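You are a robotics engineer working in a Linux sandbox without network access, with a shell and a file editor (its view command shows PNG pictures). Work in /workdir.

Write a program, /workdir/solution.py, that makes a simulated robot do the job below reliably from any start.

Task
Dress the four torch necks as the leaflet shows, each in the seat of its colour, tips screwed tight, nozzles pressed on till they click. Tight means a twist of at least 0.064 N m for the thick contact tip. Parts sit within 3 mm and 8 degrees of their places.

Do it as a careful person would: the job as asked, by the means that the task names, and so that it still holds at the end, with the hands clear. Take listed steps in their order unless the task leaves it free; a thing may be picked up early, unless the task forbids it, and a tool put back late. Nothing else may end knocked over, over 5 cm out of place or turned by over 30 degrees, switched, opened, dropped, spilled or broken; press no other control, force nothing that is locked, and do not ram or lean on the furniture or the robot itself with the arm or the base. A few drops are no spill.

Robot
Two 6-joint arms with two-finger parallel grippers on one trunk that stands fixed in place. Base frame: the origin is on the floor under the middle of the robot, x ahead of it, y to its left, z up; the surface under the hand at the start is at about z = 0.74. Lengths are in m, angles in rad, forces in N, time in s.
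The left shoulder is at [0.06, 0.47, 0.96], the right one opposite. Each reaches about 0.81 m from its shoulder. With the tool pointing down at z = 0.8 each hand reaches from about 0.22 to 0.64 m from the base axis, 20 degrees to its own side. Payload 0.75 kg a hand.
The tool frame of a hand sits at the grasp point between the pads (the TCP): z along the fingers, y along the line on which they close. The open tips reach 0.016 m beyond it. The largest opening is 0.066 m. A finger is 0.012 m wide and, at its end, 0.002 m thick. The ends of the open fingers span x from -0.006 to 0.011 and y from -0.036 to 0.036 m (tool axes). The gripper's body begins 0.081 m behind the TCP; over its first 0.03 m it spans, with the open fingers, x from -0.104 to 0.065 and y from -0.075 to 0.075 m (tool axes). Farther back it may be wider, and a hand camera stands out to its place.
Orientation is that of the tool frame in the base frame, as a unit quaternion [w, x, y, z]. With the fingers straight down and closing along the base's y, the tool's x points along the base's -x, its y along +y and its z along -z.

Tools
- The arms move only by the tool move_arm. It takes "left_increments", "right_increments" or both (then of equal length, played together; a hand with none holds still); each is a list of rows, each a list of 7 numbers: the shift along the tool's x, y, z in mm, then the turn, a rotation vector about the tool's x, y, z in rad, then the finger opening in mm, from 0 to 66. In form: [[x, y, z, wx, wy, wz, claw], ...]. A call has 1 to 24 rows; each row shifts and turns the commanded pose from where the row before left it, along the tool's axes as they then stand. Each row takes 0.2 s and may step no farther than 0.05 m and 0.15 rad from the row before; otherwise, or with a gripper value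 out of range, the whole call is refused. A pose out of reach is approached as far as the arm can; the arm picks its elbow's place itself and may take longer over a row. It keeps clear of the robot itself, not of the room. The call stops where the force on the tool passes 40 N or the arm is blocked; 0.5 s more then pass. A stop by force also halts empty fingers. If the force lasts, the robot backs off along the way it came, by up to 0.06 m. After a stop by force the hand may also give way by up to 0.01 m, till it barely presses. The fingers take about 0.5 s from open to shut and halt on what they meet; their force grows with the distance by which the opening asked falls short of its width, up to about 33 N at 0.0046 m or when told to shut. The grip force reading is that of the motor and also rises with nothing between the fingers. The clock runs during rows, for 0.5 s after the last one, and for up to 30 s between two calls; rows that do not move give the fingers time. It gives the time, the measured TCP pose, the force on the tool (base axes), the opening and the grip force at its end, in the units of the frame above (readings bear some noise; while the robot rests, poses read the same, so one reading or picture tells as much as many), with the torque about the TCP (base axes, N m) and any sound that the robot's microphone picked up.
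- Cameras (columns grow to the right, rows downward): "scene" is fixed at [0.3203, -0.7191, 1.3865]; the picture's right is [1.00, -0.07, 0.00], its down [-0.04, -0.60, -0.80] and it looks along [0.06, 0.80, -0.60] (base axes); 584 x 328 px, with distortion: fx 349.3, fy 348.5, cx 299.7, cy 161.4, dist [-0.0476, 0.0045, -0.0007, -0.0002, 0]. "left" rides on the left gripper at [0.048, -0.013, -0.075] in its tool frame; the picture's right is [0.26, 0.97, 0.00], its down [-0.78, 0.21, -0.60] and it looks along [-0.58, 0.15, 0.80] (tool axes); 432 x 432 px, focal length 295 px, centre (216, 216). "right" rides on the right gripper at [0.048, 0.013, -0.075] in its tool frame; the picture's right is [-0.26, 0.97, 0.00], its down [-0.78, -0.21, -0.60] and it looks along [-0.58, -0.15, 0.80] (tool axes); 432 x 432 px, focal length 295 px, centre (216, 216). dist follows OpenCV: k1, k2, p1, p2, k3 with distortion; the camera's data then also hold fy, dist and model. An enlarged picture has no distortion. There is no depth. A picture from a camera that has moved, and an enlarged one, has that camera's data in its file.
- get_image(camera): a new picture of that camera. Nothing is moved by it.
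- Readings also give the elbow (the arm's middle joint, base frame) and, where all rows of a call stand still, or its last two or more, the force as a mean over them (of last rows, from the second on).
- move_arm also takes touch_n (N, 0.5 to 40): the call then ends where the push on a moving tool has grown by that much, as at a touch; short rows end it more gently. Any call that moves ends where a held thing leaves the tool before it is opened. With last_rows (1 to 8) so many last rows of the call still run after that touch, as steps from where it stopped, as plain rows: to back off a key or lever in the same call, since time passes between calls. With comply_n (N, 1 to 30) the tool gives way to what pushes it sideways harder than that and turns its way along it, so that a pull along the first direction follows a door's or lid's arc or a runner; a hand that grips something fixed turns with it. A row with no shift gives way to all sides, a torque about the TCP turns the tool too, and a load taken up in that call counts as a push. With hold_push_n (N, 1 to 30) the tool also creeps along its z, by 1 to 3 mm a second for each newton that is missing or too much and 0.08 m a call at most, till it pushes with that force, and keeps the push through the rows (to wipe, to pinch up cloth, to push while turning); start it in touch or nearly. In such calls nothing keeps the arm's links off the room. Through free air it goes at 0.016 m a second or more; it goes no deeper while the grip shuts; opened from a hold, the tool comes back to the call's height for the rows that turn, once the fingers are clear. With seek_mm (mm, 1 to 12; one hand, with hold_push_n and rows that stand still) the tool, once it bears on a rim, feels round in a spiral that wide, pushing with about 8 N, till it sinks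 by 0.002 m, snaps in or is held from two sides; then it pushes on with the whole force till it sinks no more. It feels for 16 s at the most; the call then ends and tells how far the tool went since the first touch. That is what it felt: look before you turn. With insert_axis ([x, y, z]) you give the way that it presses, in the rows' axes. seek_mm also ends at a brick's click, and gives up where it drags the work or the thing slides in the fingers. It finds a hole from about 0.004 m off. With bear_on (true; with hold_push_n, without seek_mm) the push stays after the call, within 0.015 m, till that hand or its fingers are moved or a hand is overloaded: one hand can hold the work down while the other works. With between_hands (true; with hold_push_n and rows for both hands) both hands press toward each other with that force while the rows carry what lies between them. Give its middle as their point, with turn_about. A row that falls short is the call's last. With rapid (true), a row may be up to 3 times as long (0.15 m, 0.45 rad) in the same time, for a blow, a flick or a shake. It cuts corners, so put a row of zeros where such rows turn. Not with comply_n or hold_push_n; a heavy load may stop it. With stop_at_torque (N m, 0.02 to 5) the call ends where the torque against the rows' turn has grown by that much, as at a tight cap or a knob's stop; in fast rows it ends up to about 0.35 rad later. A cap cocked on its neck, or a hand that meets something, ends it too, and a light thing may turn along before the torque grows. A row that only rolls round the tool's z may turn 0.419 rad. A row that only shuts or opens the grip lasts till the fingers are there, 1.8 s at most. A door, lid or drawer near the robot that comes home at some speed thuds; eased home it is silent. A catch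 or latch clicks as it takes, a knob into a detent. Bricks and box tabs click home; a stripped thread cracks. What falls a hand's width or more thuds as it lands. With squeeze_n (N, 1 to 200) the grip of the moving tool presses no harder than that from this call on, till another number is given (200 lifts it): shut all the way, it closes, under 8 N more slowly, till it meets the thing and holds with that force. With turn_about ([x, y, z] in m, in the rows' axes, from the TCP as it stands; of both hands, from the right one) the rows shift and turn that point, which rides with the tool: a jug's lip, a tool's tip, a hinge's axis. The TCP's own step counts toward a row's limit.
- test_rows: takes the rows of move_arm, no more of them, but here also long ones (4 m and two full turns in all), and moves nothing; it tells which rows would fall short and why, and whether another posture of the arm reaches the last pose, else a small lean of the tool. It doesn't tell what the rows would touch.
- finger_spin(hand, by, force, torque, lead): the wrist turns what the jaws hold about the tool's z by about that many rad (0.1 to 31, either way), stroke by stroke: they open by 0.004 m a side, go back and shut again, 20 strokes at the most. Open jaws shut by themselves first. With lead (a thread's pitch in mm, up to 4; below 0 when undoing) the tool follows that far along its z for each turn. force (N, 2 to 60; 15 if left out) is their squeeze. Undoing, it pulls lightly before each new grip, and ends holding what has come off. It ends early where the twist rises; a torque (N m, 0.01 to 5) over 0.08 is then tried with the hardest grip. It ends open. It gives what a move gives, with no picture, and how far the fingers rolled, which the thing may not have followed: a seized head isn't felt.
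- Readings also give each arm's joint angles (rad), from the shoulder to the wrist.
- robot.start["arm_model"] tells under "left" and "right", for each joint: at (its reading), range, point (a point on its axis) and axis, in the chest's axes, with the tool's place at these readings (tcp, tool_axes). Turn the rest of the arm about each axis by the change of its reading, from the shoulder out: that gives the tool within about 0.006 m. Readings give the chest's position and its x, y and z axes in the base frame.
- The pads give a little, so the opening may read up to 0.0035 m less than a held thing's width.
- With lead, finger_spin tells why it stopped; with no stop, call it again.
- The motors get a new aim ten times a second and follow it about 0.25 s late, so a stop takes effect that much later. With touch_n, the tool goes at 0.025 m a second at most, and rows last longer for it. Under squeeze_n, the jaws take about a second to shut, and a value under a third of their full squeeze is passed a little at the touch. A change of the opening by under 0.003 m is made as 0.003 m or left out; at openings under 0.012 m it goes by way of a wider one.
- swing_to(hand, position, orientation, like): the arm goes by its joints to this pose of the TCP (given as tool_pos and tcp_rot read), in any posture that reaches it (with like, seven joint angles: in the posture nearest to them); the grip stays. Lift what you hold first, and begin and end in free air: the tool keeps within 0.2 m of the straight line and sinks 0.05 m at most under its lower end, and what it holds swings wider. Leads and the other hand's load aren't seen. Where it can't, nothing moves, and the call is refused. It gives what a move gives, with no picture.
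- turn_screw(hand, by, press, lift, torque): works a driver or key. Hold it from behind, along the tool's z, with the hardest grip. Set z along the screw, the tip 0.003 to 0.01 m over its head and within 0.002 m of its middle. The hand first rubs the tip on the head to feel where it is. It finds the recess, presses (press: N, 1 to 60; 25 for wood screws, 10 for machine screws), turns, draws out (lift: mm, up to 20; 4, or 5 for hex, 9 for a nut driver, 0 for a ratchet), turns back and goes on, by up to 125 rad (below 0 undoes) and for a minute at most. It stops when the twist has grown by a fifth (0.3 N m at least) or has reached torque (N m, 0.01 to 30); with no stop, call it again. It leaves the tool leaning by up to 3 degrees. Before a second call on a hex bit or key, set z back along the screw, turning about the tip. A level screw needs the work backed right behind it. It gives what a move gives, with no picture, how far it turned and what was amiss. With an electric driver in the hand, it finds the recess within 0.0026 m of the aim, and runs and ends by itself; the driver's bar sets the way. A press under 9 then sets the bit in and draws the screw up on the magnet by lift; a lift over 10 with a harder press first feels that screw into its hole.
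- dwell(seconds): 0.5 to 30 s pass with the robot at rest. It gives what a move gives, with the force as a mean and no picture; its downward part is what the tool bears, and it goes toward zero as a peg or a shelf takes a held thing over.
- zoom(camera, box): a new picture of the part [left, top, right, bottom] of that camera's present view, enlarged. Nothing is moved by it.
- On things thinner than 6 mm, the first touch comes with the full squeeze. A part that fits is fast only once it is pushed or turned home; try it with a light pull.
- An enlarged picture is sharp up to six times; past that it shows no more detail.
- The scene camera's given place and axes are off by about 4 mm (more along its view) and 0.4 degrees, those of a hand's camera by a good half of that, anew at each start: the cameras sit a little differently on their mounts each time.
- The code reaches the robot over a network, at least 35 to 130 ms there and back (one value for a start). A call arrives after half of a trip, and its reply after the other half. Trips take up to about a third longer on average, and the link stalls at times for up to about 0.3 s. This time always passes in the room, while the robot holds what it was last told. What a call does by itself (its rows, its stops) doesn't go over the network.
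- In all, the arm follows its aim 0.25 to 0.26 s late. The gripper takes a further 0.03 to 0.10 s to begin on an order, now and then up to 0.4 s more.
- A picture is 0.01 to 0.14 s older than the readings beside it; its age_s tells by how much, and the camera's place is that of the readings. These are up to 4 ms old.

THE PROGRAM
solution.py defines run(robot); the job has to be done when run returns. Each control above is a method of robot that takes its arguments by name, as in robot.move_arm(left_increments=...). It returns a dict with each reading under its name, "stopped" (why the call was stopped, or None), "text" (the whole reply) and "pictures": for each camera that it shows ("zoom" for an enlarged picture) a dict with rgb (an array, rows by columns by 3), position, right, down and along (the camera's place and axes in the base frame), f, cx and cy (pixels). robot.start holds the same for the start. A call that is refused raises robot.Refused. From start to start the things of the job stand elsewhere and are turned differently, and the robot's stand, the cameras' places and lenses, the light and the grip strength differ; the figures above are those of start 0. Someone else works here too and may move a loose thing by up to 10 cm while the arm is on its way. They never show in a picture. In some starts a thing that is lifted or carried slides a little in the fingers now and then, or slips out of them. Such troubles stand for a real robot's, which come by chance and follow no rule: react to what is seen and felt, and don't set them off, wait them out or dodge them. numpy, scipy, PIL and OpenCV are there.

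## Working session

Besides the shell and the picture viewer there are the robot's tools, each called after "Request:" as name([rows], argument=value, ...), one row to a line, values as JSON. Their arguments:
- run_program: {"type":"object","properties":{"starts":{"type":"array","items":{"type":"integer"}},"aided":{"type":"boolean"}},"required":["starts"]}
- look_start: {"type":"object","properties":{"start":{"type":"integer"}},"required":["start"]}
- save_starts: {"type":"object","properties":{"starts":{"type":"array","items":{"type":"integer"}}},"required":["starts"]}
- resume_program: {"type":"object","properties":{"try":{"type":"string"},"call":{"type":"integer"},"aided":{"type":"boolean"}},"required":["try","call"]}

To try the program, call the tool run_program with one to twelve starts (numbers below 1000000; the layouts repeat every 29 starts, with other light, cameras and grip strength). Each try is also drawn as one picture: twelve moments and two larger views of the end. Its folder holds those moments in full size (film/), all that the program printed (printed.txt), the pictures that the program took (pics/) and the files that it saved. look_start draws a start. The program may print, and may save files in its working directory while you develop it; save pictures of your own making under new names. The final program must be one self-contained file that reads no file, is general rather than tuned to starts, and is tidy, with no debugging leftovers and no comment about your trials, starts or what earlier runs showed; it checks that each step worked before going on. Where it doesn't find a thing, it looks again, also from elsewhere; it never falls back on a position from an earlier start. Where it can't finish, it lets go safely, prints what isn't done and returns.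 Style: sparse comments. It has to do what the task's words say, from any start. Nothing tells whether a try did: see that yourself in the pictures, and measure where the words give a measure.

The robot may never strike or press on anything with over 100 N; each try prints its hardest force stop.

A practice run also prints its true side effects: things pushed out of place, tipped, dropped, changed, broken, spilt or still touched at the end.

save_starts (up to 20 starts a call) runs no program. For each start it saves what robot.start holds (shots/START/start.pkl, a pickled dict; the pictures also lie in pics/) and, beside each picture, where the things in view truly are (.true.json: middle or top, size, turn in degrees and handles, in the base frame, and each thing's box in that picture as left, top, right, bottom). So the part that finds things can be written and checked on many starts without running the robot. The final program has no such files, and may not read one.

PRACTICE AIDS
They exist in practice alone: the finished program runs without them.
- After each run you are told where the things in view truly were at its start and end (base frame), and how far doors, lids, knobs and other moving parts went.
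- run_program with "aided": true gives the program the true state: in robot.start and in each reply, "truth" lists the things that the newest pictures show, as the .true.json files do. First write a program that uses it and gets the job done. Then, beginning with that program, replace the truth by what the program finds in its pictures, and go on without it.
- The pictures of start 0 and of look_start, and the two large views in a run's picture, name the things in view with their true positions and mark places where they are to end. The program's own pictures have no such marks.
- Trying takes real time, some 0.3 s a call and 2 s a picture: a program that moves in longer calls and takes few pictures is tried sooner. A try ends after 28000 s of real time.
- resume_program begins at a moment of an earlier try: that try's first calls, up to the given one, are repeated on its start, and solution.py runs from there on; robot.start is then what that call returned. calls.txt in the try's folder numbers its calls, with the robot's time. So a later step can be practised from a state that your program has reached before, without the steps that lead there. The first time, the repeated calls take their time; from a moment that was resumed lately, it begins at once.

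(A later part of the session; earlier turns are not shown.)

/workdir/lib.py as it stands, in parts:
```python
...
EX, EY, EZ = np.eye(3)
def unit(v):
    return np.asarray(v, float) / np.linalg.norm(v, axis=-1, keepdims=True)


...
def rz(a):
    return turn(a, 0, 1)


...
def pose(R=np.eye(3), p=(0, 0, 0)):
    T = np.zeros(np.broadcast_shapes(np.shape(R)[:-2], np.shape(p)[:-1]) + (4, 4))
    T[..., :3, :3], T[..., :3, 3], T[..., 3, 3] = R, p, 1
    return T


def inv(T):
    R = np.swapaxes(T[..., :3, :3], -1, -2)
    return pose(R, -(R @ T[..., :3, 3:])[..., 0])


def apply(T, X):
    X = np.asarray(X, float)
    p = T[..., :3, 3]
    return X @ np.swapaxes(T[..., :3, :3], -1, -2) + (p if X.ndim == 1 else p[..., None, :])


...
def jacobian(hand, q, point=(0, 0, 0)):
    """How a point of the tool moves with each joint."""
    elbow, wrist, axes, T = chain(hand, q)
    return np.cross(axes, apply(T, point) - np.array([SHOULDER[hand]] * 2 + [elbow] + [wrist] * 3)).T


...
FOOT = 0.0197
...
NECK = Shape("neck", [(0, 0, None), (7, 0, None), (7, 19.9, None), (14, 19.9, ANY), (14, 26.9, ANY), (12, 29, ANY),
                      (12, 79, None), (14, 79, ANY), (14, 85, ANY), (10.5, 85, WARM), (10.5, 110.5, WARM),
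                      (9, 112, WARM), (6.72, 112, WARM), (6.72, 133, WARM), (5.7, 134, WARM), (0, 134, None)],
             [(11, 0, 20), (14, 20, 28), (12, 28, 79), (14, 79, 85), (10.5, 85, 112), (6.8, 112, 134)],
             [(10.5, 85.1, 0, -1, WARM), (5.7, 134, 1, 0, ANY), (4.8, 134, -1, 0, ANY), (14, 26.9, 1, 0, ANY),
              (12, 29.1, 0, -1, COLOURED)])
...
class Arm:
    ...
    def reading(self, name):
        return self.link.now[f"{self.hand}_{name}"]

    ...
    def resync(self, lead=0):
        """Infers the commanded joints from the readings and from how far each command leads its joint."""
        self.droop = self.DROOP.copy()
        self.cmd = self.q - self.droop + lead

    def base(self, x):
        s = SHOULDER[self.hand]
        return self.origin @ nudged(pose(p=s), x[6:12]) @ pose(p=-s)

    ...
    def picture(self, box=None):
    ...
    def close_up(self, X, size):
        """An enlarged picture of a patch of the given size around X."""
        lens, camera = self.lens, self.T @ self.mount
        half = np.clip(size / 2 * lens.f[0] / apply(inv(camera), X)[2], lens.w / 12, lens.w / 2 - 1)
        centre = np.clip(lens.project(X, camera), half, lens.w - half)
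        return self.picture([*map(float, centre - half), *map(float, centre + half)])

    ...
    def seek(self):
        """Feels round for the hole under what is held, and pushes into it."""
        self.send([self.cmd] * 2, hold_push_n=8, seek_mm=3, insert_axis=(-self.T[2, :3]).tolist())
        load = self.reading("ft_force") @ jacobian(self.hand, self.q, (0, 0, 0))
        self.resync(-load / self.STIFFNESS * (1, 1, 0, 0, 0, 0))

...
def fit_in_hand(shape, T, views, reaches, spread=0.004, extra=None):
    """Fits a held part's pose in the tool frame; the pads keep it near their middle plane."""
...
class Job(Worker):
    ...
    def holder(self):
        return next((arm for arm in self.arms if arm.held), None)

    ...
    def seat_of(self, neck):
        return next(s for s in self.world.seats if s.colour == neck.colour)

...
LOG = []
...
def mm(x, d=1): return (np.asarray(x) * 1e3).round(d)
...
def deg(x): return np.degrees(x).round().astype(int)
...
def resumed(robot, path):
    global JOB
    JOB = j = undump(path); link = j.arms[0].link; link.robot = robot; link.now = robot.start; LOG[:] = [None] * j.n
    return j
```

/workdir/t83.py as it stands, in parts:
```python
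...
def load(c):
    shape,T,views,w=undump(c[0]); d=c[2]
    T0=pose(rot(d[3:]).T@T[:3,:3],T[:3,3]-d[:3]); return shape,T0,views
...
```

```bash
cd /workdir && ls runs | tail -40 && ls runs/059_start71 | head -20 && ls runs/058_start71 | head; grep -n "" runs/059_start71/notes.txt | tail -45 | cut -c1-200
```

```text
054_start32
055_start48
055_start58
055_start59
055_start60
055_start61
055_start62
055_start63
055_start64
055_start65
055_start66
055_start67
055_start68
056_start67
057_start20
057_start21
057_start22
057_start23
057_start24
057_start25
057_start26
057_start27
057_start28
057_start69
058_start70
058_start71
058_start72
058_start73
058_start74
058_start75
058_start76
058_start77
058_start87
058_start88
058_start89
058_start96
059_start71
059_start73
060_start71
061_start71
calls.txt
f0107_table99.jpg
f0107_table99.pkl
f0118_hand.jpg
f0118_hand.pkl
f0128_table97.jpg
f0128_table97.pkl
f0130_table85.jpg
f0130_table85.pkl
f0142_hand.jpg
f0142_hand.pkl
f0156_table40.jpg
f0156_table40.pkl
f0160_table74.jpg
f0160_table74.pkl
f0172_table43.jpg
f0172_table43.pkl
f0219_table52.jpg
f0219_table52.pkl
f0231_hand.jpg
calls.txt
film
film.png
pics
printed.txt
solution.py
112:#394 686   confirm green neck 0.87/896 proud 0.72 home True
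113:#394 686 TAKE green neck [-25. 245. 811.] left cost 0.0 tilt 50 az 45 op 33 skew 0.0 q [ -43   44   90   59   66 -127]
114:#397 695   refit neck 0.67/506 [0.3 0.9 0.6]
115:#408 709   width 23.1
116:#409 709   hand neck 0.93/406 [ 0.7  0.2  0.1 -1.6 -5.9  1.9] 
117:#410 709   hand neck 0.95/712 [ -0.2  -0.    0.2 -12.2  -5.3  -9.9] yaw 96.3
118:#410 709 PUT green neck the green seat left az 0 q [-49  65  44  -6  26   4]
119:#415 718   hand neck 0.89/578 [ 0.7 -0.  -0.6  1.1 17.3 -1.2] 
120:#416 718   hand neck 0.91/711 [ -0.3   0.1   0.4  -3.6 -10.9  -1.6] yaw 0.2
121:#416 718   locate target 0.70/81 [-0.5 -0.3 -0. ]
122:#423 726   sink [ 1.2 -0.9 -1.9] F [-8.4, 9.8, 2.3] op 0.0231
123:#424 732   seek [  1.1  -1.2 -17.6] F [-1.4, 2.4, 3.2]
124:#425 733   letgo [   0. -108.  752.] err [ 1.6 -2.5  0.2] op 0.0231 clicks 0
125:#429 736   locate target 0.78/173 [-0.5  0.3  0.2]
126:#429 736   confirm green neck 0.83/889 proud -0.71 home True
127:#429 736 TAKE red neck [ 45. 245. 811.] left cost 0.0 tilt 38 az 5 op 33 skew 0.0 q [-28  37  94  52  29 -80]
128:#431 741   refit neck 0.84/496 [2.5 0.5 1.5]
129:#441 755   width 23.1
130:#442 755   hand neck 0.85/435 [ -1.   -0.    0.4   1.8 -33.3  -1.4] 
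131:#443 755   hand neck 0.91/733 [-0.1  0.  -0.  -6.4 -4.1 -7.9] yaw 61.0
132:#443 755 PUT red neck the red seat left az 0 q [-43  57  52 -13  40  18]
133:#447 761   hand neck 0.90/630 [ 0.3 -0.  -0.1  0.   1.2 -0. ] 
134:#448 761   hand neck 0.91/733 [-0.1  0.   0.  -0.7 -1.7 -0.6] yaw 0.3
135:#448 761   locate target 0.76/88 [-0.9 -0.3  0. ]
136:#457 771   sink [ 2.1 -0.4  1.7] F [1.0, -0.3, -0.2] op 0.0231
137:#458 776   seek [  0.3  -1.7 -21.1] F [-4.1, 3.1, 0.3]
138:#459 777   letgo [  0. -36. 752.] err [ 1.5 -2.2  0.3] op 0.0231 clicks 0
139:#463 780   locate target 0.56/170 [-0.3 -0.3  0.1]
140:#463 780   confirm red neck 0.81/865 proud -0.01 home True
141:#463 780 TAKE blue neck [-165.  245.  811.] left cost 0.0 tilt 50 az -35 op 33 skew 0.0 q [-32  20 149   2 -35  -3]
142:#466 787   refit neck 0.72/509 [ 1.1 -0.5  0.2]
143:#478 803   width 23.1
144:#479 803   hand neck 0.86/411 [ 2.3 -0.3  0.1  6.3 11.9 -7.6] 
145:#480 803   hand neck 0.87/718 [ -0.5   0.1   0.6 -16.4 -19.  -11. ] yaw 145.0
146:#480 803 PUT blue neck the blue seat left az 180 q [-52  52  70  62  46 -97]
147:#485 811   hand neck 0.86/587 [ 0.4 -0.  -0.4 -0.6 15.   0.7] 
148:#486 811   hand neck 0.87/717 [ -0.4   0.    0.4  -0.8 -13.1   0.3] yaw 179.6
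149:#486 811   locate target 0.81/57 [-0.4  0.4  0.4]
150:#492 818   sink [ 0.3  0.4 -1.6] F [-2.9, 4.4, 2.0] op 0.0231
151:#493 837   seek [  1.7  -1.6 -18.7] F [2.1, -4.9, 6.6]
152:#494 838   letgo [  0.  36. 752.] err [ 1.  -0.6 -0. ] op 0.0231 clicks 0
153:#498 841   locate target 0.68/176 [-0.5 -0.3  1. ]
154:#498 841   confirm blue neck 0.79/884 proud -0.77 home True
155:#498 841 !! SETBACK enough < stage work run run <module>
156:#498 841 RECOVER
```

```bash
cd /workdir && cat runs/060_start71*/printed.txt | head -80; cat runs/061_start71*/printed.txt | head -60; grep -n "LEVELS\b.*=\|^FOOT\|^GRASPS\|^SEATS\|^POCKETS\|^GRIPPED" -A2 src/*.py | head -40
```

```text
0 turn known True moved in hand [ 0.4  0.  -0.2  0.   0.4 -0. ] lean [-3.1  2.7]
    sink depth 0.2 xy [-0.3 -1.1] lean [-3.5  2.6] F [-3.3, 3.1, 0.6] op 0.0231
    seek depth 19.5 xy [ 4.1 -3. ] lean [-4.3  3.6] F [-0.2, 0.4, 1.8] op 0.0231
    out in 3 depth -22.2 xy [11.2 -8.6] lean [-6.6  5.3] F [5.8, -6.1, -6.1] op 0.0231
1 turn known True moved in hand [ 4.2 -0.4 -5.8 -2.3  9.5 -2.4] lean [ 0.8 -3. ]
    sink depth 0.4 xy [ 0.7 -0.2] lean [ 0.5 -3.2] F [-4.3, 2.4, -0.2] op 0.0231
    seek depth 18.5 xy [-1.2 -0.1] lean [-0.9 -1.9] F [-2.1, 0.1, 1.7] op 0.0231
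    SETBACK the green neck sticks depth 6.7 xy [ 2.1 -3.8] lean [-2.  -1.7] F [12.9, -8.7, -21.8] op 0.0231
2 turn known True moved in hand [ 2.3  0.1 -4.  -1.1  5.9 -0.4] lean [-6.1 -2.6]
    sink depth 0.2 xy [0.7 0.2] lean [-6.1 -3. ] F [-3.7, 4.8, 2.0] op 0.0231
    seek depth 16.8 xy [ 5.3 -3.5] lean [-7.4  2.8] F [-3.5, 4.1, 1.9] op 0.0231
    SETBACK the green neck sticks depth 15.9 xy [ 5.9 -3.9] lean [-7.4  2.8] F [2.7, -4.1, -22.4] op 0.0231
Traceback (most recent call last):
  File "solution.py", line 2717, in run
    c = len(LOG); job.draw_out(arm, depth() / 1e3); say('out in %d' % (len(LOG) - c))
                  ~~~~~~~~~~~~^^^^^^^^^^^^^^^^^^^^
  File "solution.py", line 1887, in draw_out
    raise Setback(f"the {arm.held} sticks")
<run_path>.Setback: the green neck sticks

During handling of the above exception, another exception occurred:

Traceback (most recent call last):
  File "solution.py", line 2721, in run
    job.draw_out(arm, depth() / 1e3)
    ~~~~~~~~~~~~^^^^^^^^^^^^^^^^^^^^
  File "solution.py", line 1887, in draw_out
    raise Setback(f"the {arm.held} sticks")
<run_path>.Setback: the green neck sticks
cpu 2 calls 479
0 a 1.6 plan err [0.3 0.4]
    start depth 19.4 tcp r/t -0.9 -0.2 F -12 -0 4
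    pressed depth 19.3 tcp r/t 1.9 -0.2 F -17 -0 10
1 a 0.7 plan err [0.1 1.3]
    start depth 19.7 tcp r/t 2.1 -0.2 F -17 -2 3
    pressed depth 19.3 tcp r/t 3.8 -0.2 F -20 -0 10
2 a 0.7 plan err [ 1.4 -1.2]
    start depth 19.2 tcp r/t 1.3 0.1 F -17 -1 1
    pressed depth 19.2 tcp r/t 4.0 0.1 F -25 -1 11
3 a 1.6 plan err [-0.  -0.7]
    start depth 18.8 tcp r/t -1.3 -0.3 F -15 -2 3
    pressed depth 18.9 tcp r/t 2.3 0.1 F -22 0 12
4 a 0.0 plan err [-0.9  0.6]
    start depth 19.1 tcp r/t 2.7 0.2 F -25 1 6
    pressed depth 19.2 tcp r/t 3.5 0.2 F -25 1 10
5 a 0.0 plan err [0.4 0.6]
    start depth 19.0 tcp r/t 2.8 0.3 F -22 1 4
    pressed depth 19.1 tcp r/t 3.8 0.0 F -23 1 10
6 a -0.7 plan err [ 0.7 -0.4]
    start depth 19.4 tcp r/t 0.6 -0.5 F -15 1 4
    pressed depth 18.7 tcp r/t 2.8 -0.3 F -22 1 10
7 a 1.6 plan err [0.1 0.4]
    start depth 19.5 tcp r/t 0.4 0.1 F -14 -1 4
    pressed depth 18.9 tcp r/t 2.7 -0.0 F -22 -0 12
8 a 3.1 plan err [-0.5  1.3]
    start depth 18.7 tcp r/t -2.9 -0.8 F 20 -2 -3
    pressed depth 19.5 tcp r/t -0.7 -0.0 F -5 -0 6
9 a 3.1 plan err [0.2 1.2]
    start depth 18.5 tcp r/t -2.9 0.1 F 14 0 -3
    pressed depth 19.4 tcp r/t -0.3 0.4 F -11 1 8
10 a 0.0 plan err [-0.1  2.1]
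    start depth 11.4 tcp r/t 0.6 0.1 F -12 -1 0
    pressed depth 19.2 tcp r/t 2.8 -0.1 F -26 -0 12
11 a 1.6 plan err [-0.6 -0.7]
    start depth 18.9 tcp r/t -0.3 -0.2 F -13 -1 2
    pressed depth 19.0 tcp r/t 2.4 -0.3 F -20 -0 10
12 a -0.7 plan err [-0.2  0.6]
    start depth 19.1 tcp r/t 2.4 -0.2 F -30 1 11
    pressed depth 19.1 tcp r/t 2.7 -0.3 F -30 0 11
13 a 3.1 plan err [ 0.5 -0.9]
    start depth 17.8 tcp r/t -2.6 -0.3 F 16 -0 -1
    pressed depth 19.1 tcp r/t 0.6 0.2 F -15 0 7
cpu 3 calls 660
src/dev.py:126:    b = max(FITS[-(3 if t.shape is TIP else len(np.arange(LEVELS[t.shape][2], LEVELS[t.shape][0], 0.004))):], key=lambda f: (f[1] - 0.35) * f[2]); FITS.clear()
src/dev.py-127-    note('  confirm' if r is not None else '  UNSEEN', t, '%.2f/%d' % b[1:], 'proud', mm(t.proud, 2), 'home', t.home); overlay('confirm', t.shape, b[0], [sight(s.world, v, [t]) for v in views])
src/dev.py-128-def _state(s, *a):
--
src/plan.py:103:GRASPS = {NECK: [grasp(tilt, height, (0.004, 0.008))
src/plan.py-104-                 for tilt, height in ((25, 0.065), (38, 0.055), (50, 0.045), (62, 0.042))],
src/plan.py-105-          RING: [upright_grasp(tilt, 0.002) for tilt in (20, 30, 40, 50)],
--
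src/plan.py:110:GRIPPED = {NECK: 0.0232, RING: 0.0283, DIFFUSER: 0.0188, TIP: 0.0108, NOZZLE: 0.0271}
src/plan.py-111-# Heights of a part's lower end above the neck's: just clear of it, starting to fit closely, and at rest.
src/plan.py:112:LEVELS = {NECK: (FOOT, FOOT, 0), RING: (0.134, 0.112, 0.085), DIFFUSER: (0.134, 0.134, 0.112),
src/plan.py-113-          TIP: (0.134, 0.134, 0.1255), NOZZLE: (0.16, 0.131, 0.095)}
src/plan.py-114-
--
src/shapes.py:13:POCKETS = np.array([(0.07 * i - 0.165, 0.245, 0.7436) for i in range(4)])
src/shapes.py:14:SEATS = np.array([(0, 0.072 * (1.5 - i), RAIL_TOP) for i in range(4)])
src/shapes.py-15-LABELS = SEATS + (-0.0254, 0, 0.0006)
src/shapes.py:16:FOOT = 0.0197
src/shapes.py-17-
src/shapes.py-18-
```

```bash
cd /workdir && cat runs/058_start71/printed.txt | head -20; grep -n "seek_mm" runs/058_start71/calls.txt | cut -c1-260 | head; grep -n "seek_mm" runs/058_start73/calls.txt | cut -c1-260 | head; sed -n 60,135p src/plan.py
```

```text
setback: stopped in row 6 (right hand): the held thing left the tool; the commanded pose is now the measured one
setback: the diffuser is not where it was seen
setback: the green neck is not where it was seen
setback: a neck is missing
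setback: a neck is missing
setback: a neck is missing
setback: a neck is missing
setback: a neck is missing
setback: a neck is missing
setback: a neck is missing
giving up: a neck is missing
Not done: the neck on the blue seat, the neck on the red seat, the neck on the green seat, the ring on the white seat, the ring on the blue seat, the ring on the red seat, the ring on the green seat, the diffuser on the white seat, the diffuser on the blue seat, the diffuser on the red seat, the diffuser on the green seat, the tip on the white seat, the tip on the blue seat, the tip on the red seat, the tip on the green seat, the nozzle on the white seat, the nozzle on the blue seat, the nozzle on the red seat, the nozzle on the green seat
        legs = list(zip(stops, stops[1:]))
        if all(clear(a, b, growth) for a, b in legs[-1:] + legs[:-1]):
            return [np.array(b) for a, b in legs if a != b] or [goal]
    return None


def widest(world, arm, poses, flip, openings, skip):
    """The widest of these openings that leaves the fingers room at all the poses."""
    q = arm.reach(np.array(poses), flip)
    return max(openings, key=lambda o: min(room(world, arm, q, o, None, skip, TABLE - 0.001).min(), 0.0015) + 1e-3 * o)


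def viewpoints(arm, target, distances, slants):
    """Joint vectors from which the camera has the target ahead of the fingertips, and the slant of each view."""
    turns = np.arange(0, 6.28, 0.4)
    distance, slant, side, spin, flip = combinations(distances, slants, turns, turns, (1, -1))
    R = aim(side, slant, spin)
    q = arm.reach(pose(R @ rx(-0.25), target - distance[:, None] * R[..., 2]) @ inv(arm.mount), flip)
    ok = ease(q) > 0.4
    ok[ok] = clear_of_trunk(arm.hand, q[ok])
    return q[ok], slant[ok]


def grasp(tilt, height, pad):
    """The tool's pose in a part's frame: leaned by tilt from straight down, its point pad (x, z) on the axis."""
    R = aim(0, np.radians(tilt))
    return pose(R, height * EZ - R @ (pad[0], 0, pad[1]))


def upright_grasp(tilt, lowest):
    """A grasp of a short standing part, with the fingertips at a given height."""
    t = np.radians(tilt)
    return grasp(tilt, lowest + 0.004 * np.cos(t) + 0.006 * np.sin(t), (0.005, 0.012))


def lying_grasp(tilt, height, below):
    """A grasp of a lying part, with the fingertips a given way below its axis."""
    lean = np.radians(abs(90 - tilt))
    return grasp(tilt, height, (0.003, 0.016 - (below - 0.005 * np.sin(lean)) / np.cos(lean)))


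AZIMUTHS = np.arange(72) * np.pi / 36
FINGERTIP = np.array((0.0034, 0, 0.016))
GRASPS = {NECK: [grasp(tilt, height, (0.004, 0.008))
                 for tilt, height in ((25, 0.065), (38, 0.055), (50, 0.045), (62, 0.042))],
          RING: [upright_grasp(tilt, 0.002) for tilt in (20, 30, 40, 50)],
          DIFFUSER: [upright_grasp(tilt, 0.006) for tilt in (20, 30, 40, 50)]
          + [lying_grasp(tilt, 0.0105, 0.007) for tilt in (60, 80)],
          TIP: [lying_grasp(tilt, 0.019, 0.0045) for tilt in (55, 68, 80, 95, 110)],
          NOZZLE: [lying_grasp(tilt, 0.028, 0.011) for tilt in (55, 68, 80, 95, 110)]}
GRIPPED = {NECK: 0.0232, RING: 0.0283, DIFFUSER: 0.0188, TIP: 0.0108, NOZZLE: 0.0271}
# Heights of a part's lower end above the neck's: just clear of it, starting to fit closely, and at rest.
LEVELS = {NECK: (FOOT, FOOT, 0), RING: (0.134, 0.112, 0.085), DIFFUSER: (0.134, 0.134, 0.112),
          TIP: (0.134, 0.134, 0.1255), NOZZLE: (0.16, 0.131, 0.095)}


def fitted_on(station, shape):
    return Thing(shape, shifted(station.T, LEVELS[shape][2] * EZ), station)


def stances(world, arm, T, opening, skip, lifts=(0.04,)):
    """The cost (inf: unfit) and the wrist's flip for tool poses from which the hand is also to draw back and rise."""
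    shape, T = T.shape[:-2], T.reshape(-1, 4, 4)
    lowest = apply(T, fingertips(opening))[..., 2].min(-1)
    costs, least = np.full((2, len(T)), np.inf), 0.08 - 0.07 * world.daring
    for cost, flip in zip(costs, (1, -1)):
        i = np.flatnonzero((ease(arm.reach(T, flip)) > least) & (lowest > TABLE + 0.0005))
        qs = np.array([arm.reach(P, flip) for P in [T[i], backed(T[i], 0.04)] + [shifted(T[i], h * EZ) for h in lifts]])
        easy, space = ease(qs).min(0), np.full(len(i), 0.009)
        ok = (easy > least) & clear_of_trunk(arm.hand, qs).all(0) & (np.ptp(qs, axis=0).max(-1) < 1)
        for q in qs:
            for k in np.array_split(np.flatnonzero(ok), ok.sum() // 300 + 1) if ok.any() else ():
                space[k] = np.minimum(space[k], room(world, arm, q[k], opening, None, skip, TABLE - 0.008))
            ok &= space > 0
        twist = np.abs(qs[0, ok]) @ (0, 0, 0, 0.05, 0, 0.02)
        cost[i[ok]] = 0.2 / (easy[ok] + 0.08 - least) + 0.003 / (space[ok] + 0.001) + twist - 0.5
```

```bash
cd /workdir && sed -n 135,356p src/plan.py
```

```text
        cost[i[ok]] = 0.2 / (easy[ok] + 0.08 - least) + 0.003 / (space[ok] + 0.001) + twist - 0.5
    return costs.min(0).reshape(shape), (1 - 2 * costs.argmin(0)).reshape(shape)


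def direct_grasps(shape, P):
    """Tool poses [grasp, turn] at a part that rests at P, by the grasps with which it can be put in its place."""
    turns = AZIMUTHS[::2] if abs(P[2, 2]) > 0.3 else np.array([0, -0.1, 0.1])
    return P @ pose(rz(turns)) @ np.array(GRASPS[shape])[:, None]


def taking_costs(world, arms, thing, P):
    """The cost [arm, grasp] of taking a part from the table, were it to rest at P."""
    T = direct_grasps(thing.shape, P)
    return np.array([stances(world, arm, T, 2 * thing.shape.radius + 0.007, [thing])[0].min(-1) for arm in arms])


def station_stances(world, arm, shape, station, grasps, azimuths=AZIMUTHS):
    """Stances [grasp, azimuth] at a part that is in its place on a station."""
    clear, _, rest = LEVELS[shape]
    T = station.T @ pose(rz(azimuths), rest * EZ) @ np.array(grasps)[:, None]
    skip = [t for t in world.stack(station) if t.shape is shape]
    return stances(world, arm, T, 2 * shape.radius + 0.009, skip, ((clear - rest) / 2, clear - rest + 0.015))


def putting_stances(world, arm, stations):
    """Stances [station, azimuth] for putting the held part in its place."""
    thing = arm.held
    return np.stack([station_stances(world, arm, thing.shape, s, [inv(thing.T)]) for s in stations], 1)[:, :, 0]


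def holds_at(thing, turns, sways, spots, depth):
    """Tool poses whose fingertips are a given depth beyond these spots of a part's axis, and a cost for each."""
    headings = np.arctan2(thing.T[1, 2], thing.T[0, 2]) + turns
    leans = np.linspace(-1.14, 1.14, 49 if thing.upright else 25)
    heading, lean, sway, spot = combinations(headings, leans, sways, spots)
    R = ry(np.pi - lean)
    edge = np.column_stack([0.0034 + np.clip(0.0075 * lean, -0.003, 0.003), 0 * lean, np.full(len(lean), 0.016)])
    p = np.outer(depth / 2 * np.tan(lean), EX) - depth * EZ - (R @ edge[..., None])[..., 0]
    T = pose(rz(heading) @ rx(sway), apply(thing.T, np.outer(spot, EZ))) @ pose(R, p)
    return T, np.abs(sway) + 0.3 * np.abs(lean) + 20 * np.abs(spot - np.median(spots))


def loose_holds(thing):
    """Other ways to grip a part on the table: tool poses, their costs, the opening, the skew and the width held."""
    shape, r, width = thing.shape, thing.shape.posts[:, 0].max(), GRIPPED[thing.shape]
    if thing.upright:
        for depth in (0.003, 0.0045, 0.006):
            T, cost = holds_at(thing, AZIMUTHS[::2], (0, -0.15, 0.15), [shape.length], depth)
            yield T, cost + 200 * (0.006 - depth), 2 * r + 0.006, 0, width
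        return
    spots = {TIP: (0.013, 0.018, 0.023), NOZZLE: (0.006, 0.015, 0.028, 0.035, 0.042), NECK: (0.045, 0.065)}
    spots = spots.get(shape, [shape.length / 2])
    for skew in (0, -0.35, 0.35, -0.7, 0.7):
        T, cost = holds_at(thing, skew + AZIMUTHS[::36], (0, -0.15, 0.15, -0.3, 0.3), spots, max(0.0035, 0.45 * r))
        yield T, cost + 2 * skew ** 2, 2 * r / np.cos(skew) + 0.01 * abs(np.tan(skew)) + 0.006, skew, width
    if shape in (TIP, DIFFUSER):
        for skew in (0, -0.15, 0.15):
            T, cost = holds_at(thing, skew + AZIMUTHS[18::36], [0], [shape.length / 2], 0.0035)
            yield T, cost + 0.4 + 3 * abs(skew), shape.length + 0.008, skew, shape.length - 0.001


Hold = collections.namedtuple("Hold", "cost arm T flip opening skew width", defaults=(0, None))


def best_hold(world, arms, thing, noise=np.zeros):
    holds = []
    for T, extra, opening, skew, width in loose_holds(thing):
        for arm in arms:
            cost, flip = stances(world, arm, T, opening, [thing])
            k = (cost + extra + noise(len(T))).argmin()
            holds.append(Hold(cost[k] + extra[k], arm, T[k], flip[k], opening, skew, width))
    return min(holds, key=lambda h: h.cost + noise(1)[0])


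def push_starts(thing, way, height):
    """Poses with the shut fingertips just behind a part, or within a ring, and a cost for each."""
    shape, across = thing.shape, abs(way @ thing.T[:3, 2]) < 0.5
    spots = (0, -0.22, 0.22, -0.44, 0.44) if across and not thing.upright else (0,)
    tilts = 0.15, 0.3, 0.45, 0.6, 0.72, 0.82, 0.92, 1.1
    side, tilt, roll, spot = combinations(AZIMUTHS[::3], tilts, AZIMUTHS[::6], spots)
    R, fingers = aim(side, tilt, roll), np.vstack([FINGER_SHELL, FINGER_SHELL * (1, -1, 1)])
    fingers = fingers[fingers[:, 2] > 0.01 - 3 * shape.radius]
    T = pose(R, apply(thing.T, np.outer((0.5 + spot) * shape.length, EZ)) - R @ FINGERTIP)
    T[:, 2, 3] += thing.lowest + height - apply(T, fingers)[..., 2].min(-1)
    if shape is RING and thing.upright:
        return T[tilt < 0.9], 0.4 + 0.4 * tilt[tilt < 0.9]

    def gap(back):
        return shape.distance(apply(inv(thing.T) @ shifted(T, -np.outer(back, way)), fingers)).min(-1)
    near, far = np.zeros(len(T)), np.full(len(T), shape.length / 2 + 0.03)
    bites = gap(near) < -0.003
    for _ in range(7):
        back = (near + far) / 2
        clear = gap(back) > 0.001
        near, far = np.where(clear, near, back), np.where(clear, back, far)
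    play = np.maximum(far - (shape.radius if across else shape.length / 2), 0.002)
    cost = 100 * play + np.abs(spot) + (height / shape.radius) ** 2
    return shifted(T, -np.outer(far, way))[bites], cost[bites]


def shoves(thing, way):
    """How to set the fingers to a part to move it this way: poses, their costs, the opening and an added shift."""
    shape, r = thing.shape, thing.shape.radius
    rolls = not thing.upright and abs(way @ thing.T[:3, 2]) < 0.5
    for height in (0.003, r, 1.5 * r) if rolls else (0.003,):
        yield *push_starts(thing, way, height), 0, 0.003 * way - min(height - 0.003, 0.003) * EZ
    if not thing.upright:
        # A shallow pinch from well to the side will do for dragging, though not for lifting.
        spot, r = (0.063, 0.0115) if shape is NOZZLE else (shape.length / 2, r)
        T, cost = holds_at(thing, AZIMUTHS[::36], np.linspace(-0.8, 0.8, 11), [spot], 0.002)
        yield T, cost / 2, 2 * r + 0.004, 0.002 * EZ


def best_push(world, arms, thing, noise=np.zeros):
    """For a part that cannot be lifted: the hold from which and the pose to which to push or drag it."""
    start, shell, options = thing.T, apply(thing.T, thing.shape.shell), []
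    space = min(world.gaps(shell, [thing], 0).min() - 0.001, 0.002)

    @functools.cache
    def later(d):
        thing.T = shifted(start, np.array(d))
        cost = best_hold(world, arms, thing).cost
        reach = min(np.linalg.norm(thing.middle - arm.shoulder) for arm in arms)
        thing.T = start
        stuck = 10 + 30 * max(reach - 0.65, 0) - 60 * world.gaps(shell + d, [thing], 0).mean()
        return min(cost + 10 * np.linalg.norm(d), stuck) + noise(1)[0]
    yaws = AZIMUTHS[::6] if thing.upright else np.arctan2(start[1, 2], start[0, 2]) + AZIMUTHS[::18]
    for way in rz(yaws)[..., 0]:
        steps = np.outer((0.012, 0.025, 0.04, 0.06), way)
        steps = steps[np.cumprod(world.gaps(shell + steps[:, None], [thing], 0).min(1) > space) > 0]
        for (T, extra, opening, more), arm in itertools.product(shoves(thing, way) if len(steps) else (), arms):
            cost, flip = stances(world, arm, T, opening, [thing])
            for k in np.argsort(cost + extra + noise(len(T)))[:min(np.isfinite(cost).sum(), 24):4]:
                ends = shifted(T[k], steps + more)
                free = np.cumprod(stances(world, arm, ends, opening, [thing])[0] < np.inf) > 0
                options += [(Hold(cost[k] + extra[k] + later(tuple(d)), arm, T[k], flip[k], opening), end)
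                            for end, d in zip(ends[free], steps)]
    return min(options, key=lambda o: o[0].cost, default=(Hold(np.inf, *[None] * 4), None))


def free_spots(world, shape, upright, arms):
    """Resting poses [spot, turn] with room around them, those within easy reach of the arms first."""
    lo, hi = WORK_AREA + ((0.065, 0.123), (-0.045, -0.06))
    xy = np.column_stack(combinations(*(np.arange(a, b, 0.02) for a, b in zip(lo, hi))))
    X = np.column_stack([xy, np.full(len(xy), TABLE + 0.006)])
    spare = world.gaps(X, floor=0, within=0.1) - (shape.radius if upright else shape.length / 2) - 0.022
    strain = sum(np.abs(np.linalg.norm(xy - arm.shoulder[:2], axis=1) - 0.42) for arm in arms)
    order = [i for i in np.argsort(strain - 3 * np.minimum(spare, 0.02)) if spare[i] > 0]
    return [np.array([resting(shape, upright, xy[i], yaw) for yaw in AZIMUTHS[::4]]) for i in order]


def release(thing, upright, opening, lean):
    """The tool's pose in the frame of the resting part; beyond lean the tool is righted and the part tips down."""
    G, P = inv(thing.T), resting(thing.shape, upright, (0, 0), 0)
    T = P @ pose(rz(0 if upright else -np.arctan2(G[1, 2], G[0, 2]))) @ G
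    excess, pivot = max(np.arccos(-T[2, 2]) - lean, 0), apply(T, thing.middle)
    T = pose(rot(excess * unit(np.cross(EZ + 1e-6 * EX, T[:3, 2]))), pivot) @ shifted(T, -pivot)
    lowest = apply(T, np.vstack([apply(thing.T, thing.shape.shell), fingertips(opening)]))[:, 2].min()
    return inv(P) @ shifted(T, max(TABLE - lowest, 0) * EZ)


def best_arc(world, arm, station, G):
    """A smooth clockwise run of azimuths through which the hand can turn a contact tip: its worth, the run, the flip.

    It is to be long, and to start where no other neck blocks the camera's view.
    """
    azimuths, stack, arcs = -np.arange(-72, 73) * np.pi / 36, world.stack(station), []
    T = station.T @ pose(rz(azimuths), (LEVELS[TIP][2] + 0.002) * EZ) @ G
    cost, flip = stances(world, arm, T, 0.026, [t for t in stack if t.shape is TIP], (0.004,))
    steady = (np.abs(np.diff(arm.reach(T, flip), axis=0)).max(1) < 0.3) & (np.maximum(cost[1:], cost[:-1]) < 0.9)
    watched = apply(station.T, np.vstack([circle_edge(z * EZ, 0.011, 0, 8)[:, :3] for z in (0.112, 0.131)]))
    for run in np.split(np.arange(len(T)), np.flatnonzero(~steady) + 1):
        for i, k in enumerate(run[:-7]):
            blocked = world.hidden(watched, (T[k] @ arm.mount)[:3, 3], stack).mean()
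            arc = azimuths[run[i:i + 28]]
            arcs.append((len(arc) - 20 * blocked - 0.001 * abs(2 * i + 28 - len(run)), arc, flip[k]))
    return max(arcs, key=lambda arc: arc[0], default=(-np.inf, None, None))


class NeckRoutes:
    """A neck's foot fits its seat only two ways round, and an arm reaches a station only from some sides, if at all.

    So a neck may have to be set down in a free pocket or seat and taken anew. Turns count in steps of 5 degrees.
    """

    def __init__(self, world, arms):
        self.stations, scene, costs = world.pockets + world.seats, copy.copy(world), []
        for other in self.stations + [None]:
            scene.things = world.loose() + ([Thing(NECK, other.T, other)] if other else [])
            costs.append([[station_stances(scene, arm, NECK, s, GRASPS[NECK])[0] for s in self.stations]
                          for arm in arms])
        self.beside = np.array(costs)

    def costs(self, goal, taken):
        """The cost of a stance [arm, station, grasp, azimuth], and those left for a neck that is held [arm, grasp, turn
        in the hand] or that stands [station, turn]."""
        taken, goal = [self.stations.index(s) for s in taken], self.stations.index(goal)
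        stance = 1 + self.beside[taken + [-1]].max(0)
        stance[:, taken] = np.inf
        azimuth, turn_ = np.ogrid[:72, :36]
        standing = np.full((8, 36), np.inf)
        for _ in range(5):
            standing[4:, 1:], standing[goal, 0] = np.inf, 0
            held = (stance[..., None] + standing[:, None, (azimuth + turn_) % 36]).min((1, 3))
            standing = (stance[..., None] + held[:, None, :, (turn_ - azimuth) % 36]).min((0, 2, 3))
            standing[4:] += 1.5
        standing[4:, 1:], standing[goal, 0] = np.inf, 0
        return stance, np.minimum(held, 99), standing

    def best_order(self, goals, seated):
        """The order in which to move the necks; goals maps where each stands to its seat."""
        @functools.cache
        def finish(done):
            options = []
            for start in goals.keys() - done:
                taken = seated + [goals[s] if s in done else s for s in goals if s is not start]
                stance, held, _ = self.costs(goals[start], taken)
                cost = min((stance[:, self.stations.index(start)].min(-1) + held.mean(-1)).min(), 99)
                later, order = finish(done | {start})
                options.append((cost + 99 * (goals[start] in taken) + later, [start] + order))
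            return min(options, key=lambda o: o[0], default=(0, []))
        return finish(frozenset())
```

```bash
cd /workdir && head -5 runs/058_start71/calls.txt; wc -l runs/058_start7[13]/calls.txt; sed -n 395,470p runs/058_start71/calls.txt | cut -c1-120; ls runs/058_start71/pics | tail -60 | tr '\n' ' '
```

```text
1 2.6 s move_arm
2 6.4 s move_arm
3 9.5 s move_arm
4 9.6 s get_image
5 10.8 s move_arm
 1009 runs/058_start71/calls.txt
  916 runs/058_start73/calls.txt
 1925 total
395 733.4 s move_arm
396 734.6 s move_arm
397 735.6 s move_arm
398 737.8 s move_arm
399 738.8 s move_arm
400 740.2 s move_arm
401 740.3 s get_image
402 740.5 s zoom
403 744.9 s move_arm
404 747.5 s move_arm
405 748.7 s move_arm
406 748.8 s get_image
407 748.9 s zoom
408 749.1 s zoom
409 750.3 s move_arm
410 751.3 s move_arm
411 752.3 s move_arm
412 753.5 s move_arm
413 754.5 s move_arm
414 755.6 s move_arm
415 756.6 s move_arm
416 758.2 s move_arm
417 759.2 s move_arm
418 760.6 s move_arm
419 767.3 s move_arm
420 768.5 s move_arm
421 769.8 s move_arm
422 771.0 s move_arm
423 772.2 s move_arm
424 773.4 s move_arm
425 775.0 s move_arm
426 775.1 s get_image
427 775.3 s zoom
428 781.4 s move_arm
429 783.6 s move_arm
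430 787.8 s move_arm
431 787.9 s get_image
432 788.0 s zoom
433 791.0 s move_arm
434 791.1 s get_image
435 791.2 s zoom
436 795.5 s move_arm
437 795.7 s get_image
438 797.8 s move_arm
439 797.9 s get_image
440 800.1 s move_arm
441 800.2 s get_image
442 802.7 s move_arm
443 802.8 s get_image
444 807.0 s move_arm
445 809.5 s move_arm
446 809.6 s get_image
447 813.6 s move_arm
448 813.7 s get_image
449 816.2 s move_arm
450 816.3 s get_image
451 818.7 s move_arm
452 818.9 s get_image
453 831.4 s move_arm
454 831.5 s get_image
455 831.6 s zoom
456 836.3 s move_arm
457 840.6 s move_arm
458 840.7 s get_image
459 840.8 s zoom
460 843.1 s move_arm
461 843.2 s get_image
462 843.3 s zoom
463 847.8 s move_arm
464 851.8 s move_arm
465 851.9 s get_image
466 852.1 s zoom
467 856.0 s move_arm
468 856.2 s get_image
469 856.3 s zoom
470 860.7 s move_arm
936_left.json 936_left.png 937_zoom.json 937_zoom.png 939_left.json 939_left.png 941_left.json 941_left.png 944_left.json 944_left.png 946_left.json 946_left.png 948_left.json 948_left.png 950_left.json 950_left.png 952_left.json 952_left.png 956_right.json 956_right.png 958_right.json 958_right.png 960_right.json 960_right.png 962_right.json 962_right.png 964_right.json 964_right.png 966_right.json 966_right.png 969_left.json 969_left.png 970_zoom.json 970_zoom.png 973_right.json 973_right.png 974_zoom.json 974_zoom.png 977_right.json 977_right.png 978_zoom.json 978_zoom.png 982_left.json 982_left.png 983_zoom.json 983_zoom.png 985_left.json 985_left.png 986_zoom.json 986_zoom.png 988_left.json 988_left.png 991_left.json 991_left.png 993_left.json 993_left.png 995_left.json 995_left.png 998_right.json 998_right.png 
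```

```bash
cd /workdir && awk '{d=$2-p; p=$2; if (d>4.5 && $4=="move_arm") printf "%s(%.1f) ", $1, d}' runs/058_start73/calls.txt | cut -c1-900; echo; cat runs/058_start73/printed.txt | head -4 | cut -c1-150; grep -n "PUT\|seek\|sink\|TAKE" runs/059_start73/notes.txt | tail -24 | cut -c1-150; ls runs/059_start73/state*; ls runs/059_start71/state*
```

```text
15(4.9) 19(4.9) 22(4.7) 24(5.5) 27(5.1) 39(5.4) 51(4.9) 61(5.3) 65(4.7) 67(6.5) 75(14.6) 96(34.8) 126(10.6) 155(33.5) 168(6.0) 182(7.4) 209(5.2) 212(7.0) 239(10.3) 265(5.5) 271(5.8) 285(5.8) 301(6.4) 315(5.7) 338(4.8) 341(5.8) 358(10.5) 361(5.3) 391(5.4) 404(14.3) 408(4.9) 415(4.6) 422(10.3) 439(12.0) 443(4.9) 457(5.2) 486(14.3) 487(4.8) 490(5.3) 504(9.9) 512(5.4) 522(11.7) 526(4.7) 527(5.0) 533(4.8) 556(5.6) 570(13.0) 574(4.6) 581(4.6) 588(8.1) 596(5.4) 606(12.0) 610(4.6) 611(4.6) 617(5.4) 653(13.1) 654(5.3) 658(5.9) 660(5.0) 666(5.5) 668(5.8) 686(16.2) 690(5.1) 696(5.8) 733(16.4) 735(4.7) 738(5.3) 739(5.4) 746(5.9) 749(5.1) 760(5.5) 767(13.0) 770(4.9) 777(5.6) 800(5.4) 813(16.1) 817(4.7) 824(5.0) 831(9.8) 848(12.3) 849(5.8) 853(6.1) 861(5.7) 884(5.4) 898(14.4) 899(4.7) 902(5.0) 903(4.6) 916(10.2) 

setback: the green neck is not where it was seen
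setback: a neck is missing
setback: a neck is missing
setback: a neck is missing
48:#179 350 TAKE diffuser [  70. -100.  750.] right cost 0.7 tilt 28 az 36 op 26 skew 0.0 q [37 62 50 -5 42 21]
53:#205 394   sink [ 0.1 -0.4 -1.3] F [-0.2, -1.8, 2.4] op 0.0187
56:#208 396 TAKE nozzle [100.  21. 754.] left cost 1.8 tilt 39 az -35 op 39 skew -0.3 q [-39  65  48   7  28 -20]
62:#230 461 TAKE nozzle [ 86. -13. 754.] left cost 2.5 tilt 41 az -52 op 34 skew 0.0 q [-38  67  44 -17  29   1]
67:#254 526   sink [ 0.5 -0.1 -0.6] F [-3.3, 2.9, 2.1] op 0.0273
71:#258 531 TAKE white neck [-25. 245. 811.] left cost 0.0 tilt 25 az -90 op 33 skew 0.0 q [-16  33  94 -30  50  95]
76:#270 551 PUT white neck the white seat left az 0 q [-28  52  56 -25  70  91]
80:#280 568   sink [-0.6 -0.1 -2.5] F [-2.2, 1.5, 0.8] op 0.0233
84:#287 575 TAKE green neck [-95. 245. 811.] left cost 0.0 tilt 50 az -135 op 33 skew 0.0 q [-12  47  84 -39  83 142]
89:#301 593 PUT green neck the holder left az 180 q [ -45   43   93   61   62 -126]
92:#310 610   sink [-1.6  1.4 -5.2] F [-2.2, 2.0, 0.2] op 0.0233
95:#316 615 TAKE green neck [-25. 245. 811.] left cost 0.0 tilt 50 az -50 op 33 skew 0.0 q [-15  30 121  64 -31 -33]
100:#330 636 PUT green neck the green seat left az 0 q [-50  63  49  -2  19   5]
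104:#340 650   sink [-0.8  0.7 -7.8] F [-7.0, 8.6, 1.0] op 0.0231
108:#346 654 TAKE red neck [ 45. 245. 811.] left cost 0.0 tilt 38 az -90 op 33 skew 0.0 q [-10  47  75 -43  59 106]
113:#359 672 PUT red neck the holder left az 245 q [ -41   44   80   26   85 -144]
116:#373 693   sink [-0.5  0.3 -5.5] F [-2.5, 1.2, -0.4] op 0.0231
119:#379 698 TAKE red neck [-95. 245. 810.] left cost 0.0 tilt 38 az -160 op 33 skew 0.0 q [-19  46  76 -21  88 149]
124:#393 720 PUT red neck the red seat left az 0 q [-47  52  63   4  26  -1]
128:#403 737   sink [ 0.9  0.5 -2.2] F [-0.5, 1.3, -0.4] op 0.0233
129:#404 756   seek [  2.4  -1.8 -18.5] F [-3.3, -1.6, 5.5]
133:#409 760 TAKE blue neck [-165.  245.  811.] left cost 0.0 tilt 50 az -35 op 33 skew 0.0 q [-35  20 151   1 -41   1]
138:#425 784 PUT blue neck the blue seat left az 180 q [-53  50  75  67  39 -97]
142:#440 804   sink [ 0.3  0.1 -6. ] F [-3.8, 5.6, -0.3] op 0.0231
runs/059_start73/state0075.pkl
runs/059_start73/state0103.pkl
runs/059_start73/state0163.pkl
runs/059_start73/state0179.pkl
runs/059_start73/state0208.pkl
runs/059_start73/state0230.pkl
runs/059_start73/state0258.pkl
runs/059_start73/state0268.pkl
runs/059_start73/state0287.pkl
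runs/059_start73/state0299.pkl
runs/059_start73/state0316.pkl
runs/059_start73/state0328.pkl
runs/059_start73/state0346.pkl
runs/059_start73/state0357.pkl
runs/059_start73/state0379.pkl
runs/059_start73/state0391.pkl
runs/059_start73/state0409.pkl
runs/059_start73/state0423.pkl
runs/059_start73/state0446.pkl
runs/059_start71/state0105.pkl
runs/059_start71/state0128.pkl
runs/059_start71/state0156.pkl
runs/059_start71/state0217.pkl
runs/059_start71/state0245.pkl
runs/059_start71/state0269.pkl
runs/059_start71/state0296.pkl
runs/059_start71/state0306.pkl
runs/059_start71/state0329.pkl
runs/059_start71/state0339.pkl
runs/059_start71/state0361.pkl
runs/059_start71/state0372.pkl
runs/059_start71/state0394.pkl
runs/059_start71/state0408.pkl
runs/059_start71/state0429.pkl
runs/059_start71/state0441.pkl
runs/059_start71/state0463.pkl
runs/059_start71/state0478.pkl
runs/059_start71/state0498.pkl
```

```bash
cd /workdir && awk 'NR>=290 && NR<=335 {d=$2-p; printf "%s:%s(%.1f) ", $1, substr($4,1,1), d} {p=$2}' runs/058_start73/calls.txt; echo; python - <<'E'
import json,glob,numpy as np
for f in sorted(glob.glob('/workdir/runs/058_start73/pics/*_left.json')):
    n=int(f.split('/')[-1].split('_')[0])
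    if 255<n<380: 
        d=json.load(open(f)); print(n, np.round(d['position'],3), end='; ')
E
```

```text
290:z(0.1) 291:m(1.1) 292:m(1.0) 293:m(0.9) 294:m(1.4) 295:m(1.4) 296:m(0.9) 297:m(1.2) 298:m(1.8) 299:g(0.0) 300:z(0.1) 301:m(6.4) 302:m(1.7) 303:g(0.1) 304:m(1.5) 305:m(1.3) 306:m(1.2) 307:m(1.0) 308:m(1.0) 309:m(1.0) 310:m(2.1) 311:m(1.0) 312:m(1.6) 313:g(0.0) 314:z(3.0) 315:m(5.7) 316:m(1.8) 317:m(1.2) 318:g(0.0) 319:z(0.1) 320:z(0.2) 321:m(1.3) 322:m(1.0) 323:m(0.9) 324:m(1.0) 325:m(0.9) 326:m(1.0) 327:m(1.6) 328:m(0.9) 329:m(4.1) 330:m(1.2) 331:m(1.3) 332:m(1.2) 333:m(1.3) 334:m(1.1) 335:m(1.8) 
258 [0.602 0.237 0.869]; 275 [0.488 0.354 0.9  ]; 286 [0.487 0.34  0.899]; 290 [0.541 0.206 0.896]; 306 [0.544 0.217 0.907]; 309 [0.506 0.355 0.834]; 321 [0.482 0.337 0.843]; 326 [0.443 0.186 0.837]; 338 [0.42  0.16  0.843]; 342 [0.409 0.345 0.836]; 352 [0.425 0.324 0.846]; 358 [ 0.459 -0.027  0.843]; 376 [ 0.437 -0.001  0.849]; 
```

```bash
cd /workdir && cat > r6.py <<'E'

def run(robot):
    try:
        job = resumed(robot, STATE); arm = job.holder(); thing = arm.held
        load = arm.reading("ft_force") @ jacobian(arm.hand, arm.q, (0, 0, 0))
        arm.resync(-load / arm.STIFFNESS * (1, 1, 0, 0, 0, 0))
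        seat = job.seat_of(thing); base = seat.T
        radial = unit((base[:3, 3] - arm.shoulder) * (1, 1, 0)); side = np.cross(EZ, radial)
        def depth(): return base[2, 3] + FOOT - (arm.T @ thing.T)[2, 3]
        def say(tag):
            W = arm.T @ thing.T; d = W[:3, 3] - base[:3, 3]; F = np.array(arm.reading('ft_force')); M = np.array(arm.reading('wrist_torque'))
            print('   ', tag, 'depth %.1f' % (1e3 * depth()), 'foot r/t %.1f %.1f' % (1e3 * d @ radial, 1e3 * d @ side), 'lean r/t %.1f %.1f' % tuple(np.degrees([W[:3, 2] @ radial, W[:3, 2] @ side])),
                  'yaw %.1f' % np.degrees(np.arctan2(W[1, 0], W[0, 0])), 'F %.0f %.0f %.0f' % (F @ radial, F @ side, F[2]), 'M', M, 'op', arm.reading('opening'))
        def look():
            views = [arm.picture()]
            T, share, _ = fit_in_hand(NECK, thing.T, views, (5, 2.5, 1, 0.5))
            thing.T = T; say('look %.2f' % share)
            arm.close_up(apply(base, 0.03 * EZ), 0.08)
        def centred(dz=0):
            W = arm.T @ thing.T
            yaw = np.pi * round(np.arctan2(W[1, 0], W[0, 0]) / np.pi)
            return pose(rz(yaw), (*base[:2, 3], W[2, 3] + dz)) @ inv(thing.T)
        say('start'); print('tool', mm(arm.T[:3, 3]), 'q', deg(arm.q))
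        look()
        exec(PLAN)
        look()
    except Exception: traceback.print_exc(file=sys.stdout)
    print('cpu %.0f' % time.process_time(), 'calls', len(LOG))
E
cat > r6b.py <<'E'
STATE = '/workdir/runs/059_start71/state0408.pkl'
PLAN = '''
for k in range(3):
    arm.seek(); say('seek')
    if depth() > 0.016: break
'''
E
./mk r6.py r6b.py
```

```text
(no output)
```

Request:
resume_program(try="058_start71", call=419)

```text
start 71: the program ran to its end; ended at 784 s after 5 calls; force stops 0; side effects: tn neck3 is still touched; picture: runs/062_start71/film.png
truly, at the start (base frame, m): white torch neck middle [0.5, 0.265, 0.811], turned -70.0 degrees; insulator ring middle [0.366, 0.383, 0.745], turned 33.0 degrees; gas diffuser middle [0.611, 0.003, 0.749], turned -115.0 degrees; blue torch neck middle [0.36, 0.265, 0.811], turned -125.0 degrees; insulator ring middle [0.41, 0.19, 0.745], turned -10.0 degrees; gas diffuser middle [0.296, 0.074, 0.749], turned -64.0 degrees; red torch neck middle [0.57, 0.265, 0.811], turned -30.0 degrees; insulator ring middle [0.62, 0.082, 0.745], turned -18.0 degrees; gas diffuser middle [0.534, -0.216, 0.749], turned -92.0 degrees; green torch neck middle [0.43, 0.265, 0.811], turned -90.0 degrees; insulator ring middle [0.352, -0.037, 0.745], turned -80.0 degrees; gas diffuser middle [0.605, -0.232, 0.749], turned 86.0 degrees; thick contact tip middle [0.3, -0.01, 0.746], turned -63.0 degrees; wide gas nozzle middle [0.442, -0.134, 0.754], turned 165.0 degrees; thick contact tip middle [0.361, -0.155, 0.746], turned 164.0 degrees; wide gas nozzle middle [0.462, 0.0, 0.754], turned -170.0 degrees
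truly, at the end (base frame, m): white torch neck middle [0.525, 0.128, 0.819], turned -90.0 degrees; insulator ring middle [0.366, 0.383, 0.745], turned 33.0 degrees; gas diffuser middle [0.309, -0.092, 0.749], turned -124.0 degrees; blue torch neck middle [0.36, 0.265, 0.811], turned -125.0 degrees; insulator ring middle [0.41, 0.19, 0.745], turned -10.0 degrees; gas diffuser middle [0.296, 0.074, 0.749], turned -64.0 degrees; red torch neck middle [0.57, 0.265, 0.811], turned -30.0 degrees; insulator ring middle [0.349, 0.089, 0.745], turned -18.0 degrees; gas diffuser middle [0.534, -0.216, 0.749], turned -92.0 degrees; green torch neck middle [0.525, -0.088, 0.819], turned 90.0 degrees; insulator ring middle [0.352, -0.037, 0.745], turned -80.0 degrees; gas diffuser middle [0.605, -0.232, 0.749], turned 86.0 degrees; thick contact tip middle [0.3, -0.01, 0.746], turned -63.0 degrees; wide gas nozzle middle [0.466, 0.386, 0.754], turned -150.0 degrees; thick contact tip middle [0.319, 0.142, 0.746], turned 17.0 degrees; wide gas nozzle middle [0.428, -0.3, 0.754], turned 71.0 degrees
    start depth 9.9 foot r/t 18.5 5.3 lean r/t -15.2 -3.4 yaw 14.1 F 1 -1 1 M [ 0.   -0.12  0.32] op 0.0231
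tool [   1.7 -107.9  811.8] q [-53  64  54 -78 -11  69]
    look 0.79 depth 8.3 foot r/t -1.9 1.1 lean r/t 10.1 1.9 yaw 13.5 F 1 -1 1 M [ 0.   -0.12  0.32] op 0.0231
    seek depth 20.3 foot r/t -1.1 -0.3 lean r/t 6.6 1.0 yaw 7.9 F -1 0 1 M [ 0.   -0.07  0.01] op 0.0224
    look 0.86 depth 19.6 foot r/t 0.8 -0.0 lean r/t -0.2 0.1 yaw 7.7 F -1 0 1 M [ 0.   -0.07  0.01] op 0.0224
cpu 5 calls 413
```

```bash
cd /workdir && sed -i "s#059_start71/state0408#059_start73/state0328#" r6b.py && ./mk r6.py r6b.py
```

```text
(no output)
```

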